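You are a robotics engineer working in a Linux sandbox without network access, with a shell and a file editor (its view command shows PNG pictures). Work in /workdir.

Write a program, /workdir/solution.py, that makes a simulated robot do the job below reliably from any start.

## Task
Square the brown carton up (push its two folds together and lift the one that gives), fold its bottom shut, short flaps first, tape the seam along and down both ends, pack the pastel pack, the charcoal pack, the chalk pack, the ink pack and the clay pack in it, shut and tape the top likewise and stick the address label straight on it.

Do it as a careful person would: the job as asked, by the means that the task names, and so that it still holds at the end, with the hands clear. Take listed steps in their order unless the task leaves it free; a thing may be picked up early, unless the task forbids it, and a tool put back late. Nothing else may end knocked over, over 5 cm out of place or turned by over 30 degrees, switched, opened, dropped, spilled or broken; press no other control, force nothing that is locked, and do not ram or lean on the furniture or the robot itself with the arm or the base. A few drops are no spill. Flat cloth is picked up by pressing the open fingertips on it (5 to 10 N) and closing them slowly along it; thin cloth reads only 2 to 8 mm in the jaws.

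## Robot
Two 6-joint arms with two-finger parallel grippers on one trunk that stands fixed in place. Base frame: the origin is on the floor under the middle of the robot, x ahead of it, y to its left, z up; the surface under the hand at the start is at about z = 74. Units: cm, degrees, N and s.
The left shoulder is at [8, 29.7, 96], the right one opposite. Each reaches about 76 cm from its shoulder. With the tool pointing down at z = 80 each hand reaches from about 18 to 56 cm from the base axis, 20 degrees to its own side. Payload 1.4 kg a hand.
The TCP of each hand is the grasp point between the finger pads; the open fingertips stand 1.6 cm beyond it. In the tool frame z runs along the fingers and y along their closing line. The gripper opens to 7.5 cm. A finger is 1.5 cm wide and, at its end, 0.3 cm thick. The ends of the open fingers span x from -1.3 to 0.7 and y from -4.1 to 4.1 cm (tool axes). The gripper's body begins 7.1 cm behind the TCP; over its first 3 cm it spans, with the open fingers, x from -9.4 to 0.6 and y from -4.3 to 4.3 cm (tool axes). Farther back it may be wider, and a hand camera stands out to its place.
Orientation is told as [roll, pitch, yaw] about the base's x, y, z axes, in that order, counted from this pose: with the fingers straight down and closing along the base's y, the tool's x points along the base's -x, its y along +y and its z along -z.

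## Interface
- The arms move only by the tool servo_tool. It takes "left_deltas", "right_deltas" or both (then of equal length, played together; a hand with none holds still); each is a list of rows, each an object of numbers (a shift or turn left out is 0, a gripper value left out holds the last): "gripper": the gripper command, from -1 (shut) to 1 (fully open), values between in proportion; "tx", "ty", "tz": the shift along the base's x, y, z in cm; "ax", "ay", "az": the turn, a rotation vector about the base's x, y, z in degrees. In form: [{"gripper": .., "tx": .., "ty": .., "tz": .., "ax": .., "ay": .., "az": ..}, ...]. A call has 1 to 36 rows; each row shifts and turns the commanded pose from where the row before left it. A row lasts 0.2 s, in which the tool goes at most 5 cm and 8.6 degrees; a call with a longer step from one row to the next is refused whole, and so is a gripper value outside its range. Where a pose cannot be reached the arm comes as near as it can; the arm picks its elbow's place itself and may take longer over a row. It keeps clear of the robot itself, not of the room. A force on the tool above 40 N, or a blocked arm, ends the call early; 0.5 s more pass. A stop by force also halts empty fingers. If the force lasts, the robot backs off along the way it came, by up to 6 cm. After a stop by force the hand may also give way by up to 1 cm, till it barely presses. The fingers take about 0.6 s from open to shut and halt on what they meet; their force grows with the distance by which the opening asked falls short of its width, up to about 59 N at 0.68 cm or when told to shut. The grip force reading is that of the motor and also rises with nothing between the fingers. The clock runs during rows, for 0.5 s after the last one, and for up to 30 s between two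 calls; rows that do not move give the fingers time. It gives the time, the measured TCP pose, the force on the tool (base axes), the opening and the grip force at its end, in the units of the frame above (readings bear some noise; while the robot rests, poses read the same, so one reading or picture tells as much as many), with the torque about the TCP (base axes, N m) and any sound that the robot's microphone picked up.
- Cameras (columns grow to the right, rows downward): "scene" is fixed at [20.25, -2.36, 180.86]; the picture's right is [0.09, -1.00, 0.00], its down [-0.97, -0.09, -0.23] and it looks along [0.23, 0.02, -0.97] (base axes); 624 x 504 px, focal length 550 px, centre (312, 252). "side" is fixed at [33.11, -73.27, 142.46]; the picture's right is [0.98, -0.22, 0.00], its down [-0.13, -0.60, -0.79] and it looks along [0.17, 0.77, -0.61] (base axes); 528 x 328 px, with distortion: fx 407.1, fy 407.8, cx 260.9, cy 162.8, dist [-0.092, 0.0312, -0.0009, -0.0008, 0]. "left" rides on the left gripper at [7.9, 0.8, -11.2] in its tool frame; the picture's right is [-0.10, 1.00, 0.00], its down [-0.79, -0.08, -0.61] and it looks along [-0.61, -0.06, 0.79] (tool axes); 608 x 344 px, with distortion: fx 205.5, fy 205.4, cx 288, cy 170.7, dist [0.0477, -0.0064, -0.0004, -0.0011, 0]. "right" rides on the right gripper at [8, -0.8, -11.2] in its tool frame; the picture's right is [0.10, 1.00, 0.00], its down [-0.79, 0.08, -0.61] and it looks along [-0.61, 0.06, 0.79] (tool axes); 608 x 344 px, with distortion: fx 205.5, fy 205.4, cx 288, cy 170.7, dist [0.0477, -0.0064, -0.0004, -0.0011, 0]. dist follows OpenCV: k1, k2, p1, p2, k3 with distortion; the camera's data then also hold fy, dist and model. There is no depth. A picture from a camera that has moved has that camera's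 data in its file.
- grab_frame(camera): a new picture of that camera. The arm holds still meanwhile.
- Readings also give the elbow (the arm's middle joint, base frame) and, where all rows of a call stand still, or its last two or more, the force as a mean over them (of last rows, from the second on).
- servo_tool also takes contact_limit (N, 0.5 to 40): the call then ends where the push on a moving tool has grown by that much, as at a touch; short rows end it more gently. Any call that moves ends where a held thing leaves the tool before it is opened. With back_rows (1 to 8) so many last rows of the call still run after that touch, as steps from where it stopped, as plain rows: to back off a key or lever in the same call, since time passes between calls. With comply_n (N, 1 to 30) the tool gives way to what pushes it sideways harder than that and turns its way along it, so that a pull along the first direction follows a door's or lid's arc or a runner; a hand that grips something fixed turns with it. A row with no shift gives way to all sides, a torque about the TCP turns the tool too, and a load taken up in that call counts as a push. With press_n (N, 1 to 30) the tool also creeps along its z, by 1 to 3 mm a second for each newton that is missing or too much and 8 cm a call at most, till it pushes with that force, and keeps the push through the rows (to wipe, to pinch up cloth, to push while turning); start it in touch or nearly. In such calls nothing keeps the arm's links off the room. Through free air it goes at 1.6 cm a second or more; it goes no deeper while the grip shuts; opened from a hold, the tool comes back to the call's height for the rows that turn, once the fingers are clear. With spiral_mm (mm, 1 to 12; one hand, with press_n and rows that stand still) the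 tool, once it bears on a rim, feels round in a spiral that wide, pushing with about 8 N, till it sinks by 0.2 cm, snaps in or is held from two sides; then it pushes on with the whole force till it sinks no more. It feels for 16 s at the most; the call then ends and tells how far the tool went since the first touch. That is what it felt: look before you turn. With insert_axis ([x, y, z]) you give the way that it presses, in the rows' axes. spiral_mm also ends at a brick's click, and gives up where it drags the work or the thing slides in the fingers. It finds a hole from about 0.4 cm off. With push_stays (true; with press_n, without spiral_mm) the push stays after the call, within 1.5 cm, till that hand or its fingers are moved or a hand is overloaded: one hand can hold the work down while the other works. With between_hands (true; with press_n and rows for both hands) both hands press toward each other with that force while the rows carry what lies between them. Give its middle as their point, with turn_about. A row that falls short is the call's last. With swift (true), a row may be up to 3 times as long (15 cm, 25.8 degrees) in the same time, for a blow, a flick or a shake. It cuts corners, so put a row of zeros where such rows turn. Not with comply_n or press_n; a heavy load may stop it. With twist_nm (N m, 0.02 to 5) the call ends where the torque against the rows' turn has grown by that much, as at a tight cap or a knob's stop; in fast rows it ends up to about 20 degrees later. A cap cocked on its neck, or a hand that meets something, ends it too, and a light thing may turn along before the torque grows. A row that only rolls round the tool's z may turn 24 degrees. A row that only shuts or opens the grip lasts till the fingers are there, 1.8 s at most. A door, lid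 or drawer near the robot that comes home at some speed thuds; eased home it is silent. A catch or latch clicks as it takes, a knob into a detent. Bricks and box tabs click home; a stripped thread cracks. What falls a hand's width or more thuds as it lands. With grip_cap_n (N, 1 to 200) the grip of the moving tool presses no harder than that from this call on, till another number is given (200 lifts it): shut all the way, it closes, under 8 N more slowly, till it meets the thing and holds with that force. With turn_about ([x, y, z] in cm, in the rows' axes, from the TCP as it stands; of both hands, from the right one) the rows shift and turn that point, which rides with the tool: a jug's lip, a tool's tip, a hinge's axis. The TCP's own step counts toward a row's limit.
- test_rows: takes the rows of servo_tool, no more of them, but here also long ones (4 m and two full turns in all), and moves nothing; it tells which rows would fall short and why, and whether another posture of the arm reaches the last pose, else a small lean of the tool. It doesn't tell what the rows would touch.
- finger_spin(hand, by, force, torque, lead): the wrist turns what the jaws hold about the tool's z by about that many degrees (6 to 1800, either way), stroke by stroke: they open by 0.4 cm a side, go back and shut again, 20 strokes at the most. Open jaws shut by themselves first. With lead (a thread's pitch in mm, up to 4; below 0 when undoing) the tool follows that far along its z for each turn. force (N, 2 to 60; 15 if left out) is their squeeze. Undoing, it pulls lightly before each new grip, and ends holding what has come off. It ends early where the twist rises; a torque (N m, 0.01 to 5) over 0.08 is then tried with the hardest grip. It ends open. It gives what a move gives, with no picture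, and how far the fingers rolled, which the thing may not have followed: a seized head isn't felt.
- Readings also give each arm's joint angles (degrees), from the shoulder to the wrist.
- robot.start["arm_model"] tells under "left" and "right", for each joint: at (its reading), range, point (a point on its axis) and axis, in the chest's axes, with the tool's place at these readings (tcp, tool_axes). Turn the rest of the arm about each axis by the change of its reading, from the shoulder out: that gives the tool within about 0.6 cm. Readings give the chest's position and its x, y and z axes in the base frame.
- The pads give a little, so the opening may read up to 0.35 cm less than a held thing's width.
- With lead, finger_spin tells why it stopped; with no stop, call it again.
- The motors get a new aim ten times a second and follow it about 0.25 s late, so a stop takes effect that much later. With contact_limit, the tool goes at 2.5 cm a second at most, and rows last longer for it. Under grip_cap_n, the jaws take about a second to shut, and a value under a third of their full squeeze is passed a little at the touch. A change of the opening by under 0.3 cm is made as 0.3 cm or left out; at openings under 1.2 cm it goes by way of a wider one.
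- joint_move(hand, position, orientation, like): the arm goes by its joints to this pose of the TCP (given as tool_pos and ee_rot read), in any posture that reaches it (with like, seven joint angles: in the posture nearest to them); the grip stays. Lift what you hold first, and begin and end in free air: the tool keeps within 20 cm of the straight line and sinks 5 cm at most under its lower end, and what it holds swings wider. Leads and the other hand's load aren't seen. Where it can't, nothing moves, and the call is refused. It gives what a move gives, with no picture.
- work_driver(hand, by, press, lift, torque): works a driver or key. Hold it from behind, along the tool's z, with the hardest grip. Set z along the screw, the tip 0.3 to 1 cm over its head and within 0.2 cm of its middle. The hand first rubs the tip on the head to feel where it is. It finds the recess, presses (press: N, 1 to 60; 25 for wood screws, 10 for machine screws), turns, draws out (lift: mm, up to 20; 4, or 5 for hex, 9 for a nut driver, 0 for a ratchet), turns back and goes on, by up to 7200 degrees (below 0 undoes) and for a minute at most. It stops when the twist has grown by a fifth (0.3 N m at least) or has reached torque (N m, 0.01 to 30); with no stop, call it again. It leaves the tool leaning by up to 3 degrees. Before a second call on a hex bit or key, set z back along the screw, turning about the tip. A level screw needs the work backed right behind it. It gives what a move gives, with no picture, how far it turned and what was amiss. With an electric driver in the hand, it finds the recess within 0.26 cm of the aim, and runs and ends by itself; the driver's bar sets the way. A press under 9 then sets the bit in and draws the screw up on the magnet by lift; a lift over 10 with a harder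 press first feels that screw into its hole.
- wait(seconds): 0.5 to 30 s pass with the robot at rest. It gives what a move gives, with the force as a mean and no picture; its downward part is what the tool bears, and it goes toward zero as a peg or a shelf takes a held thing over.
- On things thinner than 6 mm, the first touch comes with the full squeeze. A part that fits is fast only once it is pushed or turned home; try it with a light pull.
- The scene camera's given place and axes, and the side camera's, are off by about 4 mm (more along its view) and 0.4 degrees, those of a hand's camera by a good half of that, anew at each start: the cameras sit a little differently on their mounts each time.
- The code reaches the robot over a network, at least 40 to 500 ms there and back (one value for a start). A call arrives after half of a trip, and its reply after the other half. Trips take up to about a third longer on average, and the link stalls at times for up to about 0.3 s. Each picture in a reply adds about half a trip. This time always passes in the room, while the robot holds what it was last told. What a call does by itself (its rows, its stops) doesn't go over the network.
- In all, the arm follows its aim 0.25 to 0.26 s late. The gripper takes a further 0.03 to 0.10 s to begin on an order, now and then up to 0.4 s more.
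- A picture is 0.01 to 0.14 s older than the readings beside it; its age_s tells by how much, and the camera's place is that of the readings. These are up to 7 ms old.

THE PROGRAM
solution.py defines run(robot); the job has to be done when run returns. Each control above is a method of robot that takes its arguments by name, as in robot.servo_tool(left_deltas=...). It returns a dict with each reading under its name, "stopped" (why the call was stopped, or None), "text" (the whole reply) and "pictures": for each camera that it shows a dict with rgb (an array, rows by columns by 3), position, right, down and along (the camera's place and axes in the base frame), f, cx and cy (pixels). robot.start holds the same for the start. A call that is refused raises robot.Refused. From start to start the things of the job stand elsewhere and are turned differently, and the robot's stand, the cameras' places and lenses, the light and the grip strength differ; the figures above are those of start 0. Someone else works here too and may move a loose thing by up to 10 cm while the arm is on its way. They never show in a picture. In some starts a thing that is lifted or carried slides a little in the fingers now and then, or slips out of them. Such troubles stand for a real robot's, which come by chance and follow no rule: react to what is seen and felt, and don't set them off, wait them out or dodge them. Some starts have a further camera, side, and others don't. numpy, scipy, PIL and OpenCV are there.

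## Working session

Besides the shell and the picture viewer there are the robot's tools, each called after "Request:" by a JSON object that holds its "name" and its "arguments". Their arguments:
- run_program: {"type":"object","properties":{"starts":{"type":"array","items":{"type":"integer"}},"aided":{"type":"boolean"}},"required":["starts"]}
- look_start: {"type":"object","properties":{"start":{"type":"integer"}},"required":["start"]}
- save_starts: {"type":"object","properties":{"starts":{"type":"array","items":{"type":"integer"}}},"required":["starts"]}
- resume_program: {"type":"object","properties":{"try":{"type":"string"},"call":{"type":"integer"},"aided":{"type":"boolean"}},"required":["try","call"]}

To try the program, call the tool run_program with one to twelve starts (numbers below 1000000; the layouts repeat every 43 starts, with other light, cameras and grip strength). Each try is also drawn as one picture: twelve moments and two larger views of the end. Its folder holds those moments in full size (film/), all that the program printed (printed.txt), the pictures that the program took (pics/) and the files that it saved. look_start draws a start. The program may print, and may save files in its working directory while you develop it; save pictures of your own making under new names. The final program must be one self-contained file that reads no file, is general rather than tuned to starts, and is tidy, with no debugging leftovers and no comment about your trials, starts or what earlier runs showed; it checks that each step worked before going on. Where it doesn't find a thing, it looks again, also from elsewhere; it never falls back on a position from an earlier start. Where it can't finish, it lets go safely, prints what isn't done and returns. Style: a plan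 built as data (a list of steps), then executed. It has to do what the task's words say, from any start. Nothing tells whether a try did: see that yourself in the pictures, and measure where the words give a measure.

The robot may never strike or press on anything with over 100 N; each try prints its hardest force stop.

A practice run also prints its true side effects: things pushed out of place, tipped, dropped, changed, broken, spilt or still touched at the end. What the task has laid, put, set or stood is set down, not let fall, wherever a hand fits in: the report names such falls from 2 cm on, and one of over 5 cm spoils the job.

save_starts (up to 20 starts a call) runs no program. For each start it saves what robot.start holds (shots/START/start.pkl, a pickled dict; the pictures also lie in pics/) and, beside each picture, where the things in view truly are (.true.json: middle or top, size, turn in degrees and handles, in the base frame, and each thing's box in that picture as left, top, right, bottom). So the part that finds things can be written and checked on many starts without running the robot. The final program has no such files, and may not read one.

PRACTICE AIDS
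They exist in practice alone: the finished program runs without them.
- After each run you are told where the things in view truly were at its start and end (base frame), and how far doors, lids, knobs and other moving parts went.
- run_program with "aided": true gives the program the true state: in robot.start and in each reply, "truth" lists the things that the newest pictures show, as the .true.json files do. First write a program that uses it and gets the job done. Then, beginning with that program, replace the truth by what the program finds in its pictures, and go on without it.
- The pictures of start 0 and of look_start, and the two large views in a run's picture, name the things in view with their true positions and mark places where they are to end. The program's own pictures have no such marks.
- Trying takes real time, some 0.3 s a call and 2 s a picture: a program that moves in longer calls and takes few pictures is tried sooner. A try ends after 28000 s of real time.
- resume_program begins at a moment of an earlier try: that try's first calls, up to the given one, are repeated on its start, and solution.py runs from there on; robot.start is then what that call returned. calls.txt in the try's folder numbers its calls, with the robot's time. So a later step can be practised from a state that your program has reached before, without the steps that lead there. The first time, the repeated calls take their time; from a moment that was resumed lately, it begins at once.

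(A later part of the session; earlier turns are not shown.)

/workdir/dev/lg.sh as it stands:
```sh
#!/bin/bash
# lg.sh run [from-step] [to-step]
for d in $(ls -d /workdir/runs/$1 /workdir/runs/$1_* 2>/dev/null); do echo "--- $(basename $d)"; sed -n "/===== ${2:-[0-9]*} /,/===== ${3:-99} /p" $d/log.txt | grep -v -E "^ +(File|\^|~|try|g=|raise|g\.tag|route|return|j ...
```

Request:
{"name": "run_program", "arguments": {"starts": [106,102,103,112,105,101,115,121], "aided": true}}

```text
start 106: the program ran to its end; ended at 730 s after 376 calls; force stops 0; side effects: none; picture: runs/150_start106/film.png
truly, at the start (base frame, cm): brown carton middle [50.9, 10.1, 74.2], turned -87.0 degrees; pastel pack middle [42.5, 30.3, 75.2], turned 96.0 degrees; brown carton inside top [46.5, 9.9, 81.8], turned -87.0 degrees; charcoal pack middle [50.8, 42.1, 75.1], turned 160.0 degrees; chalk pack middle [57.6, 30.9, 75.4], turned -60.0 degrees; ink pack middle [71.7, 13.9, 76.0], turned -165.0 degrees; clay pack middle [71.4, 38.5, 75.2], turned 33.0 degrees; address label middle [75.1, -21.0, 81.5], turned -93.0 degrees; brown carton left bottom flap middle [42.3, 13.2, 74.8], turned to 0.0 degrees (shut 90.0, open 0.0); brown carton back bottom flap middle [42.7, -5.3, 75.1], turned to 0.0 degrees (shut 90.0, open 0.0); brown carton front bottom flap middle [42.1, 9.7, 74.2], turned to 0.0 degrees (shut 90.0, open 0.0); brown carton right bottom flap middle [43.3, -8.8, 74.4], turned to -0.0 degrees (shut 90.0, open 0.0); brown carton left wall middle [50.8, 13.6, 74.8], turned to 2.0 degrees (shut 90.0, open 0.0); brown carton back wall middle [51.6, -4.9, 75.1], turned to 178.0 degrees (shut 90.0, open 0.0); brown carton left top flap middle [59.3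, 14.0, 74.8], turned to 0.0 degrees (shut 90.0, open 0.0); brown carton front top flap middle [59.8, 10.5, 74.2], turned to 0.0 degrees (shut 90.0, open 0.0)
truly, at the end (base frame, cm): brown carton middle [34.0, 2.0, 79.2], turned 90.0 degrees; pastel pack middle [44.3, 2.2, 76.0], turned 1.0 degrees; brown carton inside top [41.7, 2.0, 74.8], turned 90.0 degrees; charcoal pack middle [50.8, 42.1, 75.1], turned 160.0 degrees; chalk pack middle [57.6, 30.9, 75.4], turned -60.0 degrees; ink pack middle [71.7, 13.9, 76.0], turned -165.0 degrees; clay pack middle [71.4, 38.5, 75.2], turned 33.0 degrees; address label middle [75.1, -21.0, 81.5], turned -93.0 degrees; brown carton left top flap middle [41.8, -9.3, 87.7], turned to 0.2 degrees (shut 90.0, open 0.0); brown carton left wall middle [41.8, -9.3, 79.2], turned to 90.8 degrees (shut 90.0, open 0.0); red tape gun middle [41.7, -33.7, 76.9], turned 46.0 degrees; brown carton right top flap middle [41.6, 13.1, 87.7], turned to -0.3 degrees (shut 90.0, open 0.0); brown carton front top flap middle [34.0, 2.0, 88.1], turned to 0.1 degrees (shut 90.0, open 0.0); brown carton left bottom flap middle [41.8, -5.4, 74.6], turned to 90.3 degrees (shut 90.0, open 0.0); brown carton back top flap middle [49.4, 1.9, 88.1], turned to -0.1 degrees (shut 90.0, open 0.0); brown carton right wall middle [41.7, 13.1, 79.2], turned to 90.8 degrees (shut 90.0, open 0.0)
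truly, parts that move: brown carton left bottom flap turns from 90 (shut) to 0 (open) degrees: 0 at the start, 0 to 157.1 on the way, 90.3 at the end; brown carton back bottom flap turns from 90 (shut) to 0 (open) degrees: 0 at the start, -0.3 to 90.5 on the way, 90.3 at the end; brown carton front bottom flap turns from 90 (shut) to 0 (open) degrees: 0 at the start, -12.9 to 90.5 on the way, 90.4 at the end; brown carton right bottom flap turns from 90 (shut) to 0 (open) degrees: -0 at the start, -0.6 to 157.8 on the way, 90.2 at the end; brown carton left wall turns from 90 (shut) to 0 (open) degrees: 2 at the start, 2 to 135 on the way, 90.8 at the end; brown carton back wall turns from 90 (shut) to 0 (open) degrees: 178 at the start, 45 to 178 on the way, 89.2 at the end; brown carton left top flap turns from 90 (shut) to 0 (open) degrees: 0 at the start, 0 to 0.2 on the way, 0.2 at the end; brown carton front top flap turns from 90 (shut) to 0 (open) degrees: 0 at the start, -0.6 to 1.8 on the way, 0.1 at the end

start 102: the program ran to its end; ended at 807 s after 467 calls; force stops 0; side effects: none; picture: runs/150_start102/film.png
truly, at the start (base frame, cm): brown carton middle [50.5, 5.5, 74.2], turned -90.0 degrees; pastel pack middle [38.3, 22.4, 75.2], turned 107.0 degrees; brown carton inside top [46.0, 5.5, 81.8], turned -90.0 degrees; charcoal pack middle [44.0, 35.0, 75.1], turned -93.0 degrees; chalk pack middle [48.6, 22.9, 75.4], turned -11.0 degrees; ink pack middle [53.8, 36.6, 76.0], turned -18.0 degrees; clay pack middle [74.2, 21.0, 75.2], turned -14.0 degrees; address label middle [74.5, -21.0, 81.5], turned -90.0 degrees; brown carton back bottom flap middle [41.6, -9.5, 75.1], turned to 0.0 degrees (shut 90.0, open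 0.0); brown carton right bottom flap middle [42.0, -13.0, 74.4], turned to -0.0 degrees (shut 90.0, open 0.0); brown carton left bottom flap middle [42.0, 9.0, 74.8], turned to 0.0 degrees (shut 90.0, open 0.0); brown carton front bottom flap middle [41.6, 5.5, 74.2], turned to 0.0 degrees (shut 90.0, open 0.0); brown carton left wall middle [50.5, 9.0, 74.8], turned to 2.0 degrees (shut 90.0, open 0.0); brown carton back wall middle [50.5, -9.5, 75.1], turned to 178.0 degrees (shut 90.0, open 0.0); brown carton right wall middle [50.5, -13.0, 74.4], turned to 2.0 degrees (shut 90.0, open 0.0); brown carton left top flap middle [59.0, 9.0, 74.8], turned to 0.0 degrees (shut 90.0, open 0.0)
truly, at the end (base frame, cm): brown carton middle [33.8, 4.3, 79.2], turned 87.0 degrees; pastel pack middle [38.3, 22.4, 75.2], turned 107.0 degrees; brown carton inside top [41.5, 3.9, 74.8], turned 87.0 degrees; charcoal pack middle [44.0, 35.0, 75.1], turned -93.0 degrees; chalk pack middle [48.6, 22.9, 75.4], turned -11.0 degrees; ink pack middle [53.8, 36.6, 76.0], turned -18.0 degrees; clay pack middle [74.2, 21.0, 75.2], turned -14.0 degrees; address label middle [74.5, -21.0, 81.5], turned -90.0 degrees; brown carton left top flap middle [40.9, -7.0, 87.7], turned to 0.2 degrees (shut 90.0, open 0.0); brown carton right top flap middle [42.1, 15.3, 87.7], turned to 1.5 degrees (shut 90.0, open 0.0); brown carton left wall middle [40.9, -7.0, 79.2], turned to 87.4 degrees (shut 90.0, open 0.0); brown carton right wall middle [42.1, 15.4, 79.2], turned to 87.4 degrees (shut 90.0, open 0.0); brown carton front top flap middle [33.8, 4.3, 88.1], turned to 0.4 degrees (shut 90.0, open 0.0); brown carton left bottom flap middle [41.0, -3.2, 74.8], turned to 94.2 degrees (shut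 90.0, open 0.0); brown carton back top flap middle [49.2, 4.1, 88.1], turned to 0.2 degrees (shut 90.0, open 0.0); brown carton right bottom flap middle [42.0, 11.6, 74.8], turned to 94.1 degrees (shut 90.0, open 0.0)
truly, parts that move: brown carton back bottom flap turns from 90 (shut) to 0 (open) degrees: 0 at the start, -1.3 to 90.7 on the way, 90.3 at the end; brown carton right bottom flap turns from 90 (shut) to 0 (open) degrees: -0 at the start, -1.9 to 161.2 on the way, 94.1 at the end; brown carton left bottom flap turns from 90 (shut) to 0 (open) degrees: 0 at the start, 0 to 164.9 on the way, 94.2 at the end; brown carton front bottom flap turns from 90 (shut) to 0 (open) degrees: 0 at the start, -13.4 to 90.6 on the way, 90.4 at the end; brown carton left wall turns from 90 (shut) to 0 (open) degrees: 2 at the start, 2 to 135 on the way, 87.4 at the end; brown carton back wall turns from 90 (shut) to 0 (open) degrees: 178 at the start, 45 to 178 on the way, 92.6 at the end; brown carton right wall turns from 90 (shut) to 0 (open) degrees: 2 at the start, 2 to 99.8 on the way, 87.4 at the end; brown carton left top flap turns from 90 (shut) to 0 (open) degrees: 0 at the start, 0 to 0.2 on the way, 0.2 at the end

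start 103: the program ran to its end; ended at 741 s after 423 calls; force stops 0; side effects: none; picture: runs/150_start103/film.png
truly, at the start (base frame, cm): brown carton middle [36.8, 7.4, 74.2], turned -69.0 degrees; pastel pack middle [37.8, 30.2, 75.2], turned -24.0 degrees; brown carton inside top [32.6, 5.8, 81.8], turned -69.0 degrees; charcoal pack middle [27.7, 33.7, 75.1], turned -8.0 degrees; chalk pack middle [61.2, 5.8, 75.4], turned 133.0 degrees; ink pack middle [47.7, 33.6, 76.0], turned 17.0 degrees; clay pack middle [56.2, 34.7, 75.2], turned 132.0 degrees; address label middle [68.7, -22.9, 81.5], turned -108.0 degrees; brown carton front bottom flap middle [28.5, 4.2, 74.2], turned to 0.0 degrees (shut 90.0, open 0.0); brown carton back bottom flap middle [33.9, -9.8, 75.1], turned to 0.0 degrees (shut 90.0, open 0.0); brown carton left bottom flap middle [27.6, 7.6, 74.8], turned to 0.0 degrees (shut 90.0, open 0.0); brown carton right bottom flap middle [35.6, -12.9, 74.4], turned to -0.0 degrees (shut 90.0, open 0.0); brown carton back wall middle [42.2, -6.6, 75.1], turned to 178.0 degrees (shut 90.0, open 0.0); brown carton left wall middle [35.5, 10.7, 74.8], turned to 2.0 degrees (shut 90.0, open 0.0); brown carton right wall middle [43.5, -9.9, 74.4], turned to 2.0 degrees (shut 90.0, open 0.0); brown carton left top flap middle [43.4, 13.7, 74.8], turned to 0.0 degrees (shut 90.0, open 0.0)
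truly, at the end (base frame, cm): brown carton middle [32.2, 0.1, 79.2], turned 92.0 degrees; pastel pack middle [42.6, -0.2, 76.1], turned -177.0 degrees; brown carton inside top [39.9, 0.4, 74.8], turned 92.0 degrees; charcoal pack middle [27.7, 33.7, 75.1], turned -8.0 degrees; chalk pack middle [58.1, 11.5, 75.4], turned 133.0 degrees; ink pack middle [47.7, 33.6, 76.0], turned 17.0 degrees; clay pack middle [56.2, 34.7, 75.2], turned 132.0 degrees; address label middle [68.7, -22.9, 81.5], turned -108.0 degrees; brown carton right top flap middle [39.5, 11.5, 87.7], turned to 0.4 degrees (shut 90.0, open 0.0); brown carton right wall middle [39.6, 11.5, 79.2], turned to 89.9 degrees (shut 90.0, open 0.0); brown carton front top flap middle [32.1, 0.1, 88.1], turned to -0.9 degrees (shut 90.0, open 0.0); brown carton right bottom flap middle [39.7, 7.7, 74.9], turned to 95.1 degrees (shut 90.0, open 0.0); brown carton back top flap middle [47.5, 0.6, 88.1], turned to 0.5 degrees (shut 90.0, open 0.0); red tape gun middle [35.3, -36.9, 76.9], turned 34.0 degrees; brown carton front bottom flap middle [36.0, 0.2, 74.2], turned to 90.6 degrees (shut 90.0, open 0.0); brown carton back wall middle [47.6, 0.6, 79.2], turned to 90.1 degrees (shut 90.0, open 0.0)
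truly, parts that move: brown carton front bottom flap turns from 90 (shut) to 0 (open) degrees: 0 at the start, -14.5 to 90.9 on the way, 90.6 at the end; brown carton back bottom flap turns from 90 (shut) to 0 (open) degrees: 0 at the start, -2.1 to 90.9 on the way, 90.6 at the end; brown carton left bottom flap turns from 90 (shut) to 0 (open) degrees: 0 at the start, 0 to 163.9 on the way, 93.8 at the end; brown carton right bottom flap turns from 90 (shut) to 0 (open) degrees: -0 at the start, -2.4 to 166.2 on the way, 95.1 at the end; brown carton back wall turns from 90 (shut) to 0 (open) degrees: 178 at the start, 45 to 178 on the way, 90.1 at the end; brown carton left wall turns from 90 (shut) to 0 (open) degrees: 2 at the start, 2 to 135 on the way, 89.9 at the end; brown carton right wall turns from 90 (shut) to 0 (open) degrees: 2 at the start, 2 to 98.6 on the way, 89.9 at the end; brown carton left top flap turns from 90 (shut) to 0 (open) degrees: 0 at the start, 0 to 0.2 on the way, 0.2 at the end

start 112: the program ran to its end; ended at 701 s after 387 calls; force stops 0; side effects: none; picture: runs/150_start112/film.png
truly, at the start (base frame, cm): brown carton middle [50.5, 5.5, 74.2], turned -90.0 degrees; pastel pack middle [45.6, 23.6, 75.2], turned -179.0 degrees; brown carton inside top [46.0, 5.5, 81.8], turned -90.0 degrees; charcoal pack middle [48.0, 34.6, 75.1], turned 123.0 degrees; chalk pack middle [60.2, 27.2, 75.4], turned -52.0 degrees; ink pack middle [71.6, 18.5, 76.0], turned -81.0 degrees; clay pack middle [72.4, 8.7, 75.2], turned -89.0 degrees; address label middle [73.8, -25.0, 81.5], turned -82.0 degrees; brown carton back bottom flap middle [41.6, -9.5, 75.1], turned to 0.0 degrees (shut 90.0, open 0.0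); brown carton right bottom flap middle [42.0, -13.0, 74.4], turned to -0.0 degrees (shut 90.0, open 0.0); brown carton back wall middle [50.5, -9.5, 75.1], turned to 178.0 degrees (shut 90.0, open 0.0); brown carton front bottom flap middle [41.6, 5.5, 74.2], turned to 0.0 degrees (shut 90.0, open 0.0); brown carton left bottom flap middle [42.0, 9.0, 74.8], turned to 0.0 degrees (shut 90.0, open 0.0); red tape gun middle [51.1, -27.6, 76.9], turned 3.0 degrees; brown carton left wall middle [50.5, 9.0, 74.8], turned to 2.0 degrees (shut 90.0, open 0.0); brown carton back top flap middle [59.4, -9.5, 75.1], turned to 0.0 degrees (shut 90.0, open 0.0)
truly, at the end (base frame, cm): brown carton middle [31.8, 1.4, 79.2], turned 91.0 degrees; pastel pack middle [45.6, 23.6, 75.2], turned -179.0 degrees; brown carton inside top [39.5, 1.5, 74.8], turned 91.0 degrees; charcoal pack middle [48.0, 34.6, 75.1], turned 123.0 degrees; chalk pack middle [60.2, 27.2, 75.4], turned -52.0 degrees; ink pack middle [71.6, 18.5, 76.0], turned -81.0 degrees; clay pack middle [67.9, 11.0, 75.2], turned -89.0 degrees; address label middle [73.8, -25.0, 81.5], turned -82.0 degrees; brown carton left top flap middle [39.6, -9.6, 87.7], turned to 0.1 degrees (shut 90.0, open 0.0); brown carton right top flap middle [39.4, 12.7, 87.7], turned to 0.5 degrees (shut 90.0, open 0.0); brown carton right wall middle [39.4, 12.7, 79.2], turned to 89.2 degrees (shut 90.0, open 0.0); brown carton left wall middle [39.6, -9.6, 79.2], turned to 89.2 degrees (shut 90.0, open 0.0); brown carton left bottom flap middle [39.5, -5.8, 75.0], turned to 97.1 degrees (shut 90.0, open 0.0); brown carton right bottom flap middle [39.5, 8.9, 74.9], turned to 95.8 degrees (shut 90.0, open 0.0); brown carton front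 top flap middle [31.8, 1.4, 88.1], turned to 0.3 degrees (shut 90.0, open 0.0); brown carton back top flap middle [47.1, 1.7, 88.1], turned to 0.5 degrees (shut 90.0, open 0.0)
truly, parts that move: brown carton back bottom flap turns from 90 (shut) to 0 (open) degrees: 0 at the start, -1.6 to 90.8 on the way, 90.6 at the end; brown carton right bottom flap turns from 90 (shut) to 0 (open) degrees: -0 at the start, -1.8 to 167.6 on the way, 95.8 at the end; brown carton back wall turns from 90 (shut) to 0 (open) degrees: 178 at the start, 45 to 178 on the way, 90.8 at the end; brown carton front bottom flap turns from 90 (shut) to 0 (open) degrees: 0 at the start, -14.2 to 90.9 on the way, 90.7 at the end; brown carton left bottom flap turns from 90 (shut) to 0 (open) degrees: 0 at the start, 0 to 166.3 on the way, 97.1 at the end; brown carton left wall turns from 90 (shut) to 0 (open) degrees: 2 at the start, 2 to 135 on the way, 89.2 at the end; brown carton back top flap turns from 90 (shut) to 0 (open) degrees: 0 at the start, -1 to 3 on the way, 0.5 at the end; brown carton left top flap turns from 90 (shut) to 0 (open) degrees: 0 at the start, 0 to 0.2 on the way, 0.1 at the end

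start 105: the program ran to its end; ended at 319 s after 163 calls; force stops 1, the hardest at 40 N; side effects: none; picture: runs/150_start105/film.png
truly, at the start (base frame, cm): brown carton middle [40.5, 5.5, 74.2], turned -90.0 degrees; pastel pack middle [40.8, 33.2, 75.2], turned -2.0 degrees; brown carton inside top [36.0, 5.5, 81.8], turned -90.0 degrees; charcoal pack middle [28.9, 35.2, 75.1], turned 87.0 degrees; chalk pack middle [59.0, 11.3, 75.4], turned 107.0 degrees; ink pack middle [50.1, 31.2, 76.0], turned -117.0 degrees; clay pack middle [63.1, 25.6, 75.2], turned -44.0 degrees; address label middle [64.5, -21.0, 81.5], turned -90.0 degrees; brown carton back bottom flap middle [31.6, -9.5, 75.1], turned to 0.0 degrees (shut 90.0, open 0.0); brown carton front bottom flap middle [31.6, 5.5, 74.2], turned to 0.0 degrees (shut 90.0, open 0.0); brown carton left bottom flap middle [32.0, 9.0, 74.8], turned to 0.0 degrees (shut 90.0, open 0.0); brown carton back wall middle [40.5, -9.5, 75.1], turned to 178.0 degrees (shut 90.0, open 0.0); brown carton left wall middle [40.5, 9.0, 74.8], turned to 2.0 degrees (shut 90.0, open 0.0); brown carton back top flap middle [49.4, -9.5, 75.1], turned to 0.0 degrees (shut 90.0, open 0.0); brown carton front top flap middle [49.4, 5.5, 74.2], turned to 0.0 degrees (shut 90.0, open 0.0); brown carton left top flap middle [49.0, 9.0, 74.8], turned to 0.0 degrees (shut 90.0, open 0.0)
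truly, at the end (base frame, cm): brown carton middle [38.7, 8.8, 85.2], turned -85.0 degrees; pastel pack middle [40.8, 33.2, 75.2], turned -2.0 degrees; brown carton inside top [34.9, 0.8, 86.3], turned -85.0 degrees; charcoal pack middle [28.9, 35.2, 75.1], turned 87.0 degrees; chalk pack middle [59.0, 11.3, 75.4], turned 107.0 degrees; ink pack middle [50.1, 31.2, 76.0], turned -117.0 degrees; clay pack middle [63.1, 25.6, 75.2], turned -44.0 degrees; address label middle [64.5, -21.0, 81.5], turned -90.0 degrees; brown carton left bottom flap middle [30.8, 2.0, 96.4], turned to -1.3 degrees (shut 90.0, open 0.0); brown carton front bottom flap middle [29.9, 8.1, 85.2], turned to 0.0 degrees (shut 90.0, open 0.0); brown carton back bottom flap middle [31.1, -7.3, 85.3], turned to -0.0 degrees (shut 90.0, open 0.0); brown carton left wall middle [39.2, 2.6, 96.3], turned to 81.9 degrees (shut 90.0, open 0.0); brown carton back wall middle [40.0, -6.5, 85.3], turned to 98.1 degrees (shut 90.0, open 0.0); brown carton right bottom flap middle [31.0, -1.1, 74.2], turned to 0.3 degrees (shut 90.0, open 0.0); brown carton right wall middle [39.5, -0.4, 74.2], turned to 81.9 degrees (shut 90.0, open 0.0); brown carton left top flap middle [47.7, 3.3, 96.3], turned to 0.1 degrees (shut 90.0, open 0.0)
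truly, parts that move: brown carton back bottom flap turns from 90 (shut) to 0 (open) degrees: 0 at the start, 0 to 0 on the way, -0 at the end; brown carton front bottom flap turns from 90 (shut) to 0 (open) degrees: 0 at the start, 0 to 0 on the way, 0 at the end; brown carton left bottom flap turns from 90 (shut) to 0 (open) degrees: 0 at the start, -2 to 0.1 on the way, -1.3 at the end; brown carton back wall turns from 90 (shut) to 0 (open) degrees: 178 at the start, 45 to 178 on the way, 98.1 at the end; brown carton left wall turns from 90 (shut) to 0 (open) degrees: 2 at the start, 2 to 135 on the way, 81.9 at the end; brown carton back top flap turns from 90 (shut) to 0 (open) degrees: 0 at the start, 0 to 1.5 on the way, 1.3 at the end; brown carton front top flap turns from 90 (shut) to 0 (open) degrees: 0 at the start, 0 to 0 on the way, 0 at the end; brown carton left top flap turns from 90 (shut) to 0 (open) degrees: 0 at the start, 0 to 0.1 on the way, 0.1 at the end

start 101: the program ran to its end; ended at 615 s after 366 calls; force stops 0; side effects: none; picture: runs/150_start101/film.png
truly, at the start (base frame, cm): brown carton middle [40.5, 5.5, 74.2], turned -90.0 degrees; pastel pack middle [34.6, 22.9, 75.2], turned -135.0 degrees; brown carton inside top [36.0, 5.5, 81.8], turned -90.0 degrees; charcoal pack middle [39.3, 37.5, 75.1], turned -175.0 degrees; chalk pack middle [60.6, 36.2, 75.4], turned -165.0 degrees; ink pack middle [61.6, 24.1, 76.0], turned -161.0 degrees; clay pack middle [63.5, 12.9, 75.2], turned 117.0 degrees; address label middle [64.5, -21.0, 81.5], turned -90.0 degrees; brown carton back bottom flap middle [31.6, -9.5, 75.1], turned to 0.0 degrees (shut 90.0, open 0.0); brown carton right bottom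 flap middle [32.0, -13.0, 74.4], turned to -0.0 degrees (shut 90.0, open 0.0); brown carton back wall middle [40.5, -9.5, 75.1], turned to 178.0 degrees (shut 90.0, open 0.0); brown carton right wall middle [40.5, -13.0, 74.4], turned to 2.0 degrees (shut 90.0, open 0.0); brown carton left bottom flap middle [32.0, 9.0, 74.8], turned to 0.0 degrees (shut 90.0, open 0.0); brown carton front bottom flap middle [31.6, 5.5, 74.2], turned to 0.0 degrees (shut 90.0, open 0.0); brown carton left wall middle [40.5, 9.0, 74.8], turned to 2.0 degrees (shut 90.0, open 0.0); brown carton back top flap middle [49.4, -9.5, 75.1], turned to 0.0 degrees (shut 90.0, open 0.0)
truly, at the end (base frame, cm): brown carton middle [31.7, -0.5, 79.2], turned 92.0 degrees; pastel pack middle [34.6, 22.9, 75.2], turned -135.0 degrees; brown carton inside top [39.4, -0.2, 74.8], turned 92.0 degrees; charcoal pack middle [39.3, 37.5, 75.1], turned -175.0 degrees; chalk pack middle [60.6, 36.2, 75.4], turned -165.0 degrees; ink pack middle [61.6, 24.1, 76.0], turned -161.0 degrees; clay pack middle [63.5, 12.9, 75.2], turned 117.0 degrees; address label middle [64.5, -21.0, 81.5], turned -90.0 degrees; brown carton right top flap middle [39.0, 10.8, 87.7], turned to 0.0 degrees (shut 90.0, open 0.0); brown carton left top flap middle [39.8, -11.5, 87.7], turned to 0.2 degrees (shut 90.0, open 0.0); brown carton left wall middle [39.8, -11.5, 79.2], turned to 91.1 degrees (shut 90.0, open 0.0); brown carton right wall middle [39.0, 10.8, 79.2], turned to 91.1 degrees (shut 90.0, open 0.0); red tape gun middle [32.8, -38.6, 76.9], turned 46.0 degrees; brown carton back top flap middle [47.0, -0.2, 88.1], turned to 0.8 degrees (shut 90.0, open 0.0); brown carton right bottom flap middle [39.1, 7.1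, 75.0], turned to 96.9 degrees (shut 90.0, open 0.0); brown carton front top flap middle [31.8, -0.5, 88.1], turned to 0.6 degrees (shut 90.0, open 0.0)
truly, parts that move: brown carton back bottom flap turns from 90 (shut) to 0 (open) degrees: 0 at the start, -2.6 to 90.6 on the way, 90.4 at the end; brown carton right bottom flap turns from 90 (shut) to 0 (open) degrees: -0 at the start, -2.3 to 166.5 on the way, 96.9 at the end; brown carton back wall turns from 90 (shut) to 0 (open) degrees: 178 at the start, 45 to 178 on the way, 88.9 at the end; brown carton right wall turns from 90 (shut) to 0 (open) degrees: 2 at the start, 2 to 101.2 on the way, 91.1 at the end; brown carton left bottom flap turns from 90 (shut) to 0 (open) degrees: 0 at the start, 0 to 166.4 on the way, 93.5 at the end; brown carton front bottom flap turns from 90 (shut) to 0 (open) degrees: 0 at the start, -14.7 to 90.7 on the way, 90.7 at the end; brown carton left wall turns from 90 (shut) to 0 (open) degrees: 2 at the start, 2 to 135 on the way, 91.1 at the end; brown carton back top flap turns from 90 (shut) to 0 (open) degrees: 0 at the start, 0 to 6.7 on the way, 0.8 at the end

start 115: the program ran to its end; ended at 958 s after 563 calls; force stops 0; side effects: parcel front top is still touched; picture: runs/150_start115/film.png
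truly, at the start (base frame, cm): brown carton middle [40.6, 6.0, 74.2], turned -85.0 degrees; pastel pack middle [29.2, 23.3, 75.2], turned 174.0 degrees; brown carton inside top [36.1, 5.6, 81.8], turned -85.0 degrees; charcoal pack middle [43.9, 35.9, 75.1], turned -95.0 degrees; chalk pack middle [39.6, 26.4, 75.4], turned -155.0 degrees; ink pack middle [62.1, 13.7, 76.0], turned -42.0 degrees; clay pack middle [61.2, 28.3, 75.2], turned 158.0 degrees; address label middle [66.6, -20.1, 81.5], turned -86.0 degrees; brown carton back bottom flap middle [33.0, -9.7, 75.1], turned to 0.0 degrees (shut 90.0, open 0.0); brown carton front bottom flap middle [31.7, 5.3, 74.2], turned to 0.0 degrees (shut 90.0, open 0.0); brown carton back wall middle [41.8, -9.0, 75.1], turned to 178.0 degrees (shut 90.0, open 0.0); brown carton left bottom flap middle [31.8, 8.8, 74.8], turned to 0.0 degrees (shut 90.0, open 0.0); brown carton left wall middle [40.3, 9.5, 74.8], turned to 2.0 degrees (shut 90.0, open 0.0); brown carton back top flap middle [50.7, -8.2, 75.1], turned to 0.0 degrees (shut 90.0, open 0.0); brown carton left top flap middle [48.8, 10.2, 74.8], turned to 0.0 degrees (shut 90.0, open 0.0); brown carton front top flap middle [49.4, 6.7, 74.2], turned to 0.0 degrees (shut 90.0, open 0.0)
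truly, at the end (base frame, cm): brown carton middle [30.8, 0.6, 79.2], turned 81.0 degrees; pastel pack middle [41.2, -0.5, 75.9], turned -9.0 degrees; brown carton inside top [38.4, -0.7, 74.8], turned 81.0 degrees; charcoal pack middle [35.1, 0.2, 75.8], turned 172.0 degrees; chalk pack middle [35.1, 0.3, 78.4], turned -99.0 degrees; ink pack middle [42.2, -1.1, 79.1], turned -11.0 degrees; clay pack middle [34.8, 0.3, 81.0], turned -100.0 degrees; address label middle [66.6, -20.1, 81.5], turned -86.0 degrees; brown carton front top flap middle [30.8, 0.6, 88.1], turned to -0.1 degrees (shut 90.0, open 0.0); brown carton left top flap middle [37.1, -7.6, 83.4], turned to 98.4 degrees (shut 90.0, open 0.0); brown carton right top flap middle [39.8, 6.9, 83.3], turned to 99.1 degrees (shut 90.0, open 0.0); brown carton left wall middle [36.7, -11.4, 79.2], turned to 87.5 degrees (shut 90.0, open 0.0); brown carton right wall middle [40.3, 10.7, 79.2], turned to 87.5 degrees (shut 90.0, open 0.0); brown carton left bottom flap middle [37.1, -7.6, 74.5], turned to 89.7 degrees (shut 90.0, open 0.0); brown carton back top flap middle [46.2, -1.3, 88.1], turned to -1.4 degrees (shut 90.0, open 0.0); brown carton front bottom flap middle [34.6, 0.0, 74.2], turned to 90.0 degrees (shut 90.0, open 0.0)
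truly, parts that move: brown carton back bottom flap turns from 90 (shut) to 0 (open) degrees: 0 at the start, -0.6 to 90.4 on the way, 90 at the end; brown carton front bottom flap turns from 90 (shut) to 0 (open) degrees: 0 at the start, -13.4 to 90.6 on the way, 90 at the end; brown carton back wall turns from 90 (shut) to 0 (open) degrees: 178 at the start, 45 to 178 on the way, 92.5 at the end; brown carton left bottom flap turns from 90 (shut) to 0 (open) degrees: 0 at the start, 0 to 167.9 on the way, 89.7 at the end; brown carton left wall turns from 90 (shut) to 0 (open) degrees: 2 at the start, 2 to 135 on the way, 87.5 at the end; brown carton back top flap turns from 90 (shut) to 0 (open) degrees: 0 at the start, -1.5 to 3.3 on the way, -1.4 at the end; brown carton left top flap turns from 90 (shut) to 0 (open) degrees: 0 at the start, -1.4 to 166.9 on the way, 98.4 at the end; brown carton front top flap turns from 90 (shut) to 0 (open) degrees: 0 at the start, -0.5 to 1.6 on the way, -0.1 at the end

start 121: the program ran to its end; ended at 1763 s after 912 calls; force stops 2, the hardest at 40 N; side effects: none; picture: runs/150_start121/film.png
truly, at the start (base frame, cm): pastel pack middle [38.4, 23.1, 75.2], turned 158.0 degrees; brown carton inside top [31.0, 5.5, 81.8], turned -90.0 degrees; charcoal pack middle [29.0, 35.0, 75.1], turned -93.0 degrees; chalk pack middle [58.2, 10.1, 75.4], turned -117.0 degrees; ink pack middle [41.7, 38.7, 76.0], turned -110.0 degrees; clay pack middle [57.5, 1.4, 75.2], turned -103.0 degrees; address label middle [59.5, -21.0, 81.5], turned -90.0 degrees; yellow t-shirt middle [43.1, -52.8, 77.2], its own corners (two of the hem, then the upper outer ends) [[43.9, -64.4, 74.2], [46.4, -50.5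, 74.1], [38.4, -51.8, 74.1], [45.9, -56.8, 76.3]], the middle of its top edge [42.1, -60.8, 77.8], 20% lying open; red tape gun middle [37.4, -29.6, 76.9], turned 2.0 degrees; brown carton left bottom flap middle [27.0, 9.0, 74.8], turned to 0.0 degrees (shut 90.0, open 0.0); brown carton left wall middle [35.5, 9.0, 74.8], turned to 2.0 degrees (shut 90.0, open 0.0); brown carton front bottom flap middle [26.6, 5.5, 74.2], turned to 0.0 degrees (shut 90.0, open 0.0); brown carton left top flap middle [44.0, 9.0, 74.8], turned to 0.0 degrees (shut 90.0, open 0.0); brown carton front top flap middle [44.4, 5.5, 74.2], turned to 0.0 degrees (shut 90.0, open 0.0); brown carton right wall middle [35.5, -13.0, 74.4], turned to 2.0 degrees (shut 90.0, open 0.0); brown carton back bottom flap middle [26.6, -9.5, 75.1], turned to 0.0 degrees (shut 90.0, open 0.0)
truly, at the end (base frame, cm): brown carton middle [32.2, 0.6, 79.2], turned 89.0 degrees; pastel pack middle [42.8, 0.9, 75.9], turned 178.0 degrees; charcoal pack middle [36.5, -0.5, 75.8], turned -179.0 degrees; chalk pack middle [36.5, 0.6, 78.4], turned -91.0 degrees; ink pack middle [43.7, -0.6, 79.1], turned 178.0 degrees; clay pack middle [36.2, 0.7, 81.0], turned -92.0 degrees; address label middle [59.5, -21.0, 81.5], turned -90.0 degrees; brown carton right top flap middle [40.1, 11.8, 87.7], turned to -1.5 degrees (shut 90.0, open 0.0); brown carton right wall middle [40.2, 11.7, 79.2], turned to 89.6 degrees (shut 90.0, open 0.0); red tape gun middle [26.8, -41.7, 76.9], turned 61.0 degrees; brown carton front top flap middle [32.2, 0.6, 88.1], turned to -0.2 degrees (shut 90.0, open 0.0); brown carton right bottom flap middle [40.1, 7.8, 74.6], turned to 90.1 degrees (shut 90.0, open 0.0); brown carton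 back top flap middle [47.6, 0.3, 88.1], turned to -1.1 degrees (shut 90.0, open 0.0); brown carton back wall middle [47.5, 0.3, 79.2], turned to 90.4 degrees (shut 90.0, open 0.0); brown carton back bottom flap middle [43.7, 0.4, 74.2], turned to 90.4 degrees (shut 90.0, open 0.0); yellow t-shirt middle [43.1, -52.8, 77.2], its own corners (two of the hem, then the upper outer ends) [[43.9, -64.4, 74.2], [46.4, -50.5, 74.1], [38.4, -51.8, 74.1], [45.9, -56.8, 76.3]], the middle of its top edge [42.1, -60.8, 77.8], 20% lying open
truly, parts that move: brown carton left bottom flap turns from 90 (shut) to 0 (open) degrees: 0 at the start, 0 to 167 on the way, 90.1 at the end; brown carton left wall turns from 90 (shut) to 0 (open) degrees: 2 at the start, 2 to 135 on the way, 89.6 at the end; brown carton front bottom flap turns from 90 (shut) to 0 (open) degrees: 0 at the start, -15.1 to 90.9 on the way, 90.4 at the end; brown carton left top flap turns from 90 (shut) to 0 (open) degrees: 0 at the start, -1.4 to 0.2 on the way, -1.4 at the end; brown carton front top flap turns from 90 (shut) to 0 (open) degrees: 0 at the start, -1.1 to 1.5 on the way, -0.2 at the end; brown carton right wall turns from 90 (shut) to 0 (open) degrees: 2 at the start, 2 to 104.6 on the way, 89.6 at the end; brown carton back bottom flap turns from 90 (shut) to 0 (open) degrees: 0 at the start, -1.2 to 90.8 on the way, 90.4 at the end; brown carton right bottom flap turns from 90 (shut) to 0 (open) degrees: -0 at the start, -2.7 to 165.4 on the way, 90.1 at the end
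```

```bash
cd /workdir; for s in 106 102 103 112 101 115; do bash dev/lg.sh 150_start$s 15 15 | cut -c1-170 | grep -vE "rejoin|steer"; done; bash dev/lg.sh 150_start115 21 22 | cut -c1-200 | grep -E "swing|pressed|drawn|cleared|Could"; grep -E "Could|TROUBLE|!!" runs/150_start{105,121,102,112,103,101}/log.txt | cut -c1-220
```

```text
--- 150_start106
===== 15 turn it over
[331 t643] seek carton [42.3 0.1 90.2 91.2] err [-0.5 0.1 1.2] lb92 rb94
[334 t651] seek carton [42.3 0.1 90.2 91.2] err [-0.6 0.1 1.2] lb92 rb94
[340 t662] hung 20 
[341 t665] hung -20 
[342 t667] hung 0 
[346 t674] seek carton [39.6 2. 90.5 90.6] err [-0.6 0.1 0.5] lb92 rb92
[348 t678] orange left [49.5 1.9 -1.9 -2.6] 
[350 t681] orange right [51.6 -0. -1.8 0. ] 
===== 16 pack the pastel pack
[351 t681] seek carton [39.6 2. 90.2 90.5] err [-0.6 0.1 0.2] lb92
[352 t681] seek pastel [42.1 30.5 184.1] err [-0.4 0.2 -1.9]
[354 t690] seek near pastel [42.2 30.5 185.9] err [-0.3 0.2 -0.1]
[354 t690] grasp [180, 0, 0] 
[360 t699] seized pastel 5.6 -0.3 
[363 t706] seek carton [39.1 2. 91.3 89.2] err [-1.1 0.1 1.3] rb92
[364 t706] carton from the hand [[-0.5 0.6], [-1.3 -0.6]] 
[367 t713] entry pastel [0.1 0.4 -0. ] 
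[368 t716] lowered pastel [-0.1 -0.2 0.9] [-0.6 -0.9 0.7] 
[370 t719] stowed pastel -0.0 [-0.7 -0.9 1.7] 
[375 t728] seek carton [41.2 2.1 90.2 90. ] err [-0.5 0.2 0.2]
[376 t728] berth pastel [0.3 2.5] 
[376 t728] seek pastel None 
--- 150_start102
===== 15 turn it over
[404 t703] seek carton [43.6 0.1 88.2 87.2] err [0.9 0. -0.8] lb96 rb94
[407 t710] seek carton [43.6 0.1 88.1 87. ] err [0.8 0. -0.9] lb96 rb94
[414 t719] hung 10 | c [38.4 4.2 88.2] yaw 88 lb95 rb94
[416 t721] hung 0 | c [38.9 4.2 89.2] yaw 88 lb95 rb94
[418 t723] hung 5 | c [39.2 4.2 89.1] yaw 88 lb95 rb94
[422 t729] seek carton [35.9 4.1 88.5 90.4] err [-3.8 0. 0.5] lb95 rb94
[424 t734] orange left [3.2 -5.6 56.5 -3.2] 
[426 t737] orange right [-4. 0.9 57.1 -0.9] 
TROUBLE [426] Failed over:27 > turn_over:345
Could not turn it over: its taped end faces forward
===== 15 turn it over
--- 150_start103
===== 15 turn it over
[341 t602] seek carton [41.1 0.2 89.6 91.2] err [0.4 -0.1 -0.4] bb91 fb91 lb98 rb98
[344 t609] seek carton [41.1 0.2 89.6 91.2] err [0.4 -0.1 -0.4] bb91 fb91 lb98 rb98
[351 t618] hung 10 | c [40.5 0.2 88.4] yaw 92 fb91 lb98 rb98
[353 t620] hung 0 | c [40.8 0.2 89.6] yaw 92 fb91 lb98 rb98
[355 t621] hung 5 | c [40.8 0.2 89. ] yaw 91 fb91 lb98 rb98
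[359 t627] seek carton [44.5 0.1 91.9 88.7] err [3.4 -0.1 -0.1] fb91 lb97 rb98
[361 t631] orange left [1.7 -3.1 -1.7 42. ] 
[363 t634] orange right [-6.4 1.4 -1.4 56.9] 
TROUBLE [363] Failed over:27 > turn_over:345
Could not turn it over: its taped end faces backward
===== 15 turn it over
--- 150_start112
===== 15 turn it over
[324 t596] seek carton [42.1 0. 87.6 88.1] err [-0. 0.3 -1.4] bb91 fb91 lb99 rb99
[327 t604] seek carton [42.1 0. 87.5 88.3] err [0. 0.3 -1.5] bb91 fb91 lb99 rb99
[334 t614] hung 10 | c [42. 1.2 87.8] yaw 93 fb91 lb99 rb97
[336 t616] hung 0 | c [42.1 1.5 89.2] yaw 92 fb91 lb99 rb97
[338 t617] hung 5 | c [42.3 1.5 88.4] yaw 92 fb91 lb99 rb97
[342 t624] seek carton [46.5 1.8 91.6 88.1] err [3.2 0.2 0.6] fb91 lb98 rb97
[344 t628] orange left [-3.4 0.3 -0.3 71.7] 
[346 t631] orange right [-0. -1.4 0. 41.5] 
TROUBLE [346] Failed over:27 > turn_over:345
Could not turn it over: its taped end faces backward
===== 15 turn it over
--- 150_start101
===== 15 turn it over
[314 t532] seek carton [40.9 0.1 90.7 90.8] err [0.4 0.3 0.7] fb91 lb96 rb99
[317 t539] seek carton [40.9 0. 90.9 90.9] err [0.5 0.3 0.9] fb91 lb96 rb99
[324 t548] hung 10 | c [38.9 -0.2 93. ] yaw 89 fb91 lb96 rb98
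[326 t550] hung 0 | c [38.7 -0.3 93.9] yaw 89 fb91 lb96 rb98
[328 t551] hung 5 | c [38.9 -0.3 93.7] yaw 89 fb91 lb96 rb98
[332 t557] seek carton [39.8 -0. 90.4 90.6] err [0.4 0.3 0.4] fb91 lb96 rb98
[334 t561] orange left [-0.1 52.9 0.1 -2.4] 
[336 t564] orange right [0.4 59.7 -0.4 -0.5] 
TROUBLE [336] Failed over:27 > turn_over:345
Could not turn it over: its taped end faces up
===== 15 turn it over
--- 150_start115
===== 15 turn it over
[319 t566] seek carton [41.1 -0.2 88.9 87.7] err [0.2 -0.3 -1.1] lb99 rb94
[322 t573] seek carton [41.1 -0.2 88.8 87.6] err [0.2 -0.3 -1.2] lb99 rb94
[329 t582] hung 20 | c [39. 0. 93.2] yaw 90 lb99 rb94
[331 t586] hung -20 | c [38. 0.4 84.9] yaw 80 lb97 rb92
[333 t588] hung 0 | c [40.3 0.4 85. ] yaw 81 lb97 rb92
[337 t594] seek carton [37.4 0.3 82.5 91.5] err [0.1 -0.2 1.5] lb97 rb92
[339 t598] orange left [41. 0.9 -1.4 -0.9] 
[341 t601] orange right [53. 1.8 -1.8 -2.7] 
===== 16 pack the pastel pack
[342 t601] seek carton [37.5 0.3 81.7 91.5] err [0.1 -0.1 0.7] rb92
[343 t601] seek pastel [29.1 23.3 265.5] err [-0.1 -0. 1.5]
[345 t609] seek near pastel [29.5 23.2 263.2] err [0.3 -0.1 -0.8]
[345 t609] grasp [180, 0, -5] 
[350 t617] seized pastel 5.7 -0.1 
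[353 t625] seek carton [37.5 0.1 81.8 90. ] err [0.1 -0.4 0.8] 
[354 t625] carton from the hand [[-0.3 -0.1], [-2.7 -0.3]] 
[357 t630] entry pastel [-0.4 -0. -0. ] 
[358 t633] lowered pastel [-0.3 -0.5 1.1] [-0.7 0.1 1.6] 
[360 t636] stowed pastel 0.6 [-2.5 -0.3 6.4] 
[365 t644] seek carton [38.8 0. 81.6 91.1] err [0.1 -0.2 0.6]
[366 t644] berth pastel [-0. 3.1] 
[366 t644] seek pastel None 
===== 17 pack the charcoal pack
[367 t644] seek carton [38.8 0. 81.6 91.1] err [0.1 -0.2 0.6]
[368 t644] seek charcoal None 
[371 t656] seek charcoal [43.8 35.8 -2.6] err [-0.1 -0.1 2.4]
[373 t663] seek near charcoal [43.7 35.9 356.1] err [-0.2 -0. 1.1]
[373 t663] grasp [0, 0, 0] 
[380 t673] seized charcoal 3.9 -0.8 
[383 t679] seek carton [38.9 -0.3 81.6 90.1] err [0.2 -0.4 0.6]
[384 t679] carton from the hand [[-0.3 0.1], [0.2 -0.3]] 
[387 t684] entry charcoal [-0.5 0. -0. ] 
[388 t687] lowered charcoal [0.3 -0.2 1. ] [0.2 0.2 0.9] 
[390 t690] stowed charcoal 0.2 [1.3 0.8 4.3] 
[395 t698] seek carton [38.5 -0.2 81.9 90.6] err [0.3 -0.3 0.9]
[396 t698] berth charcoal [0.2 -3.5] 
===== 18 pack the chalk pack
[397 t698] seek carton [38.5 -0.2 81.9 90.8] err [0.3 -0.3 0.9]
[398 t698] seek chalk None 
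[400 t703] seek chalk [39.7 26.2 296.1] err [0.1 -0.2 1.1]
[402 t707] seek near chalk [39.5 26.5 294.8] err [-0.1 0.1 -0.2]
[402 t707] grasp [0, 0, 0] 
[408 t716] seized chalk 5.2 -0.3 
[411 t722] seek carton [38.6 -0.3 81.9 89.5] err [0.4 -0.4 0.9]
[414 t726] entry chalk [-0.5 -0.1 -0. ] 
[415 t728] lowered chalk [0.2 -0.2 1. ] [0.2 -0.1 1.5] 
[417 t731] stowed chalk 0.4 [0.6 0.3 4.1] 
[422 t738] seek carton [38.1 -0.2 83.3 92. ] err [0.3 -0.3 2.3]
[423 t738] berth chalk [0.2 -3.7] 
===== 19 pack the ink pack
[424 t738] seek carton [38.1 -0.2 83.3 91.5] err [0.3 -0.3 2.3]
[425 t738] seek ink [62.4 13.6 49.4] err [0.3 -0.1 1.4]
[427 t745] seek near ink [62.2 13.8 46.9] err [0.1 0.1 -1.1]
[427 t745] grasp [180, -15, 10] 
[434 t755] seized ink 4.4 -0.2 
[437 t761] seek carton [38.2 -0.3 83. 90. ] err [0.4 -0.5 2. ]
[438 t761] carton from the hand [[0.6 -1.5], [-10.7 -0.2]] 
[441 t767] entry ink [-0.3 0.2 -0. ] 
[442 t769] lowered ink [-0.2 0.4 0.2] [-2.8 4.6 -0.9] 
[444 t772] stowed ink 0.9 [-2.3 1.1 3.2] 
[449 t779] seek carton [38.9 -0.4 83.1 91.5] err [0.2 -0.3 0.1]
[450 t779] berth ink [-1.9 3.9] 
===== 20 pack the clay pack
[451 t779] seek carton [38.9 -0.5 83.2 90.4] err [0.3 -0.4 0.2]
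[452 t779] seek clay [61.5 28.3 248.5] err [0.3 0. 0.5]
[454 t785] seek near clay [61.4 28.7 248.9] err [0.2 0.4 0.9]
[454 t785] grasp [0, 0, 10] 
[458 t792] seized clay 4.6 -0.4 
[461 t798] seek carton [39.1 -0.6 83.2 89.8] err [0.4 -0.5 0.2]
[464 t803] entry clay [-0.3 0.4 -0. ] 
[465 t805] lowered clay [-0. 0.4 -0.2] [2.9 -2.1 0.4] 
[467 t807] stowed clay 0.7 [0.7 0.2 1.1] 
[472 t814] seek carton [39. -0.5 83.7 90.3] err [0.4 -0.3 0.7]
[473 t814] berth clay [-0.1 -3.9] 
===== 21 fold the top's right short flap
[474 t814] seek carton [39. -0.4 83.8 90.3] err [0.4 -0.3 0.8]
[476 t819] seek carton [38.9 -0.4 83.3 90.3] err [0.3 -0.2 0.3]
[478 t824] hold left 0.3 
[482 t831] right 23 23 5.1 -0.7 6 -0.5 0.3 
[483 t832] right 33 32 4.9 -0.6 6.7 -0.2 0.3 
[484 t834] right 42 43 4.8 -0.5 7.6 0.2 0.3 
[485 t836] right 53 55 5.0 -0.3 8.1 0.7 0.2 
[486 t837] right 65 71 5.1 -0.3 8.6 1.1 0.2 
[487 t838] right 81 97 4.9 -0.4 8.6 1.4 0.0 
[488 t839] right 107 111 6.4 0.9 7.5 1.4 -0.1 
[489 t840] right 121 113 6.9 1.0 7.7 1.1 -0.2 
[490 t841] right 123 113 6.8 1.1 9.4 0.7 -0.2 
[491 t843] right 123 114 6.3 0.7 11.2 0.2 -0.3 
[492 t844] right 124 117 5.8 0.5 13.0 -0.0 -0.3 
[493 t844] right 127 117 5.8 0.4 13.0 -0.0 -0.3 
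[494 t845] right 127 117 5.7 0.5 13.0 -0.0 -0.3 
[495 t846] right 127 118 5.7 0.1 13.0 0.0 -0.3 
[496 t847] right 128 118 5.7 0.1 13.0 0.1 -0.3 
[498 t852] bent [117.8 5.8 0.1] 
[504 t867] seek carton [38.8 -0.5 82.6 91.5] 
[507 t867] in the swing ink -2.0 3.7 | s -1.9 b 3.6 z [77.1, 81.1] yaw -5 tilt 0
[513 t878] pressed ink [-0.1 -0.1 -0.1] | s -1.7 b 3.8 z [77.1, 81.1] yaw -3 tilt 0
[516 t881] drawn ink [0.2 0.5 -0.1] | s -1.6 b 3.7 z [77.1, 81.1] yaw -3 tilt 0
[519 t882] drawn ink [0.4 2. -0.1] | s -0.2 b 3.8 z [77.1, 81.1] yaw -2 tilt 0
[522 t885] cleared ink 2.2 | s -0.2 b 3.8 z [77.1, 81.1] yaw -2 tilt 0
TROUBLE [522] Failed fold_short:182
Could not fold the top's right short flap: the right flap was held up
===== 21 fold the top's right short flap
[527 t892] seek carton [38.8 -0.5 82.5 91.7] 
[529 t896] seek carton [38.8 -0.5 82.3 90.5] err [0.3 -0.3 1.3] lt66
[532 t902] hold left 0.3 
[537 t913] right 93 98 5.6 -0.2 6 0.7 -0.0 
[538 t914] right 108 122 5.6 -1.0 6.1 0.8 -0.0 
[539 t915] right 132 146 6.3 -0.1 5.1 0.9 -0.1 
[540 t916] right 156 164 6.3 0.0 4.2 0.6 -0.1 
[542 t921] bent [168.1 6.2 -0.1] 
===== 22 fold the top's left short flap
[547 t930] hold right 0.3 
[552 t939] left 23 23 5.9 -0.7 6 0.0 0.1 
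[553 t940] left 33 34 5.7 -0.6 6.7 -0.0 0.1 
[554 t942] left 44 47 5.6 -0.4 7.3 0.0 0.1 
[555 t944] left 57 68 5.6 -0.3 7.7 0.1 0.1 
[556 t945] left 78 87 5.5 -0.3 7.1 0.2 0.1 
[557 t946] left 97 106 5.5 -0.1 6.7 0.3 0.1 
[558 t947] left 116 127 5.6 -0.2 6.3 0.4 -0.0 
[559 t948] left 137 153 6.3 -0.3 5.8 0.5 -0.1 
[560 t949] left 160 166 6.2 -0.2 4.6 0.3 -0.1 
[562 t954] bent [167.8 6.1 -0.1] 
[507 t867] in the swing ink -2.0 3.7 | s -1.9 b 3.6 z [77.1, 81.1] yaw -5 tilt 0
[513 t878] pressed ink [-0.1 -0.1 -0.1] | s -1.7 b 3.8 z [77.1, 81.1] yaw -3 tilt 0
[516 t881] drawn ink [0.2 0.5 -0.1] | s -1.6 b 3.7 z [77.1, 81.1] yaw -3 tilt 0
[519 t882] drawn ink [0.4 2. -0.1] | s -0.2 b 3.8 z [77.1, 81.1] yaw -2 tilt 0
[522 t885] cleared ink 2.2 | s -0.2 b 3.8 z [77.1, 81.1] yaw -2 tilt 0
Could not fold the top's right short flap: the right flap was held up
runs/150_start105/log.txt:   !! [87] stopped in row 9 (left hand): the force on the tool passed its limit at 40 N (the readings are from after the 
runs/150_start105/log.txt:TROUBLE [87] Failed square:254 > set_creases:224 > line:281 > follow:278 > play:238
runs/150_start105/log.txt:Could not square the carton up: the move was stopped: stopped in row 9 (left hand): the force on the tool passed its limit at 40 N (the readings are from after the stop); the commanded pose is n
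runs/150_start105/log.txt:TROUBLE [104] Failed square:247 > reach_folds:92 > travel:352 > route:27 > route:322
runs/150_start105/log.txt:Could not square the carton up: the left arm cannot reach [68.  5. 82.]
runs/150_start105/log.txt:TROUBLE [121] Failed stand_up:295
runs/150_start105/log.txt:Could not stand it bottom up: the fingers missed the flap
runs/150_start105/log.txt:TROUBLE [135] Failed stand_up:295
runs/150_start105/log.txt:Could not stand it bottom up: the fingers missed the flap
runs/150_start105/log.txt:TROUBLE [149] Failed stand_up:295
runs/150_start105/log.txt:Could not stand it bottom up: the fingers missed the flap
runs/150_start105/log.txt:TROUBLE [163] Failed stand_up:295
runs/150_start121/log.txt:   !! [311] ["right hand out of reach, approached as far as the arm can: row 1 (row 1: the arm can't take that pose from this posture; short by 0.0 cm and 3.0 degrees)"]
runs/150_start121/log.txt:   !! [413] stopped in row 3 (left hand): the force on the tool passed its limit at 40 N (the readings are from after the 
runs/150_start121/log.txt:TROUBLE [413] Failed pack:268 > seize:150 > reach_for:143 > drag:106 > line:281 > follow:278 > play:238
runs/150_start121/log.txt:Could not pack the charcoal pack: the move was stopped: stopped in row 3 (left hand): the force on the tool passed its limit at 40 N (the readings are from after the stop); the commanded pose is
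runs/150_start121/log.txt:TROUBLE [602] Failed pack:268 > seize:150 > reach_for:145
runs/150_start121/log.txt:Could not pack the charcoal pack: the charcoal pack cannot be reached
runs/150_start121/log.txt:   !! [663] stopped in row 3 (left hand): the force on the tool passed its limit at 40 N (the readings are from after the 
runs/150_start121/log.txt:TROUBLE [663] Failed pack:268 > seize:150 > reach_for:143 > drag:106 > line:281 > follow:278 > play:238
runs/150_start121/log.txt:Could not pack the charcoal pack: the move was stopped: stopped in row 3 (left hand): the force on the tool passed its limit at 40 N (the readings are from after the stop); the commanded pose is
runs/150_start102/log.txt:TROUBLE [233] Failed tape:389 > tape_up_first_end:312
runs/150_start102/log.txt:Could not tape the bottom: the carton has been moved
runs/150_start102/log.txt:   !! [267] stopped in row 8 (right hand): the held thing left the tool; the commanded pose is now the measured one
runs/150_start102/log.txt:TROUBLE [267] Failed tape:381 > fetch_gun:202 > take_gun:125 > line:281 > follow:278 > play:238
runs/150_start102/log.txt:Could not tape the bottom: the move was stopped: stopped in row 8 (right hand): the held thing left the tool; the commanded pose is now the measured one
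runs/150_start102/log.txt:TROUBLE [426] Failed over:27 > turn_over:345
runs/150_start102/log.txt:Could not turn it over: its taped end faces forward
runs/150_start112/log.txt:TROUBLE [346] Failed over:27 > turn_over:345
runs/150_start112/log.txt:Could not turn it over: its taped end faces backward
runs/150_start103/log.txt:TROUBLE [363] Failed over:27 > turn_over:345
runs/150_start103/log.txt:Could not turn it over: its taped end faces backward
runs/150_start101/log.txt:TROUBLE [336] Failed over:27 > turn_over:345
runs/150_start101/log.txt:Could not turn it over: its taped end faces up
```

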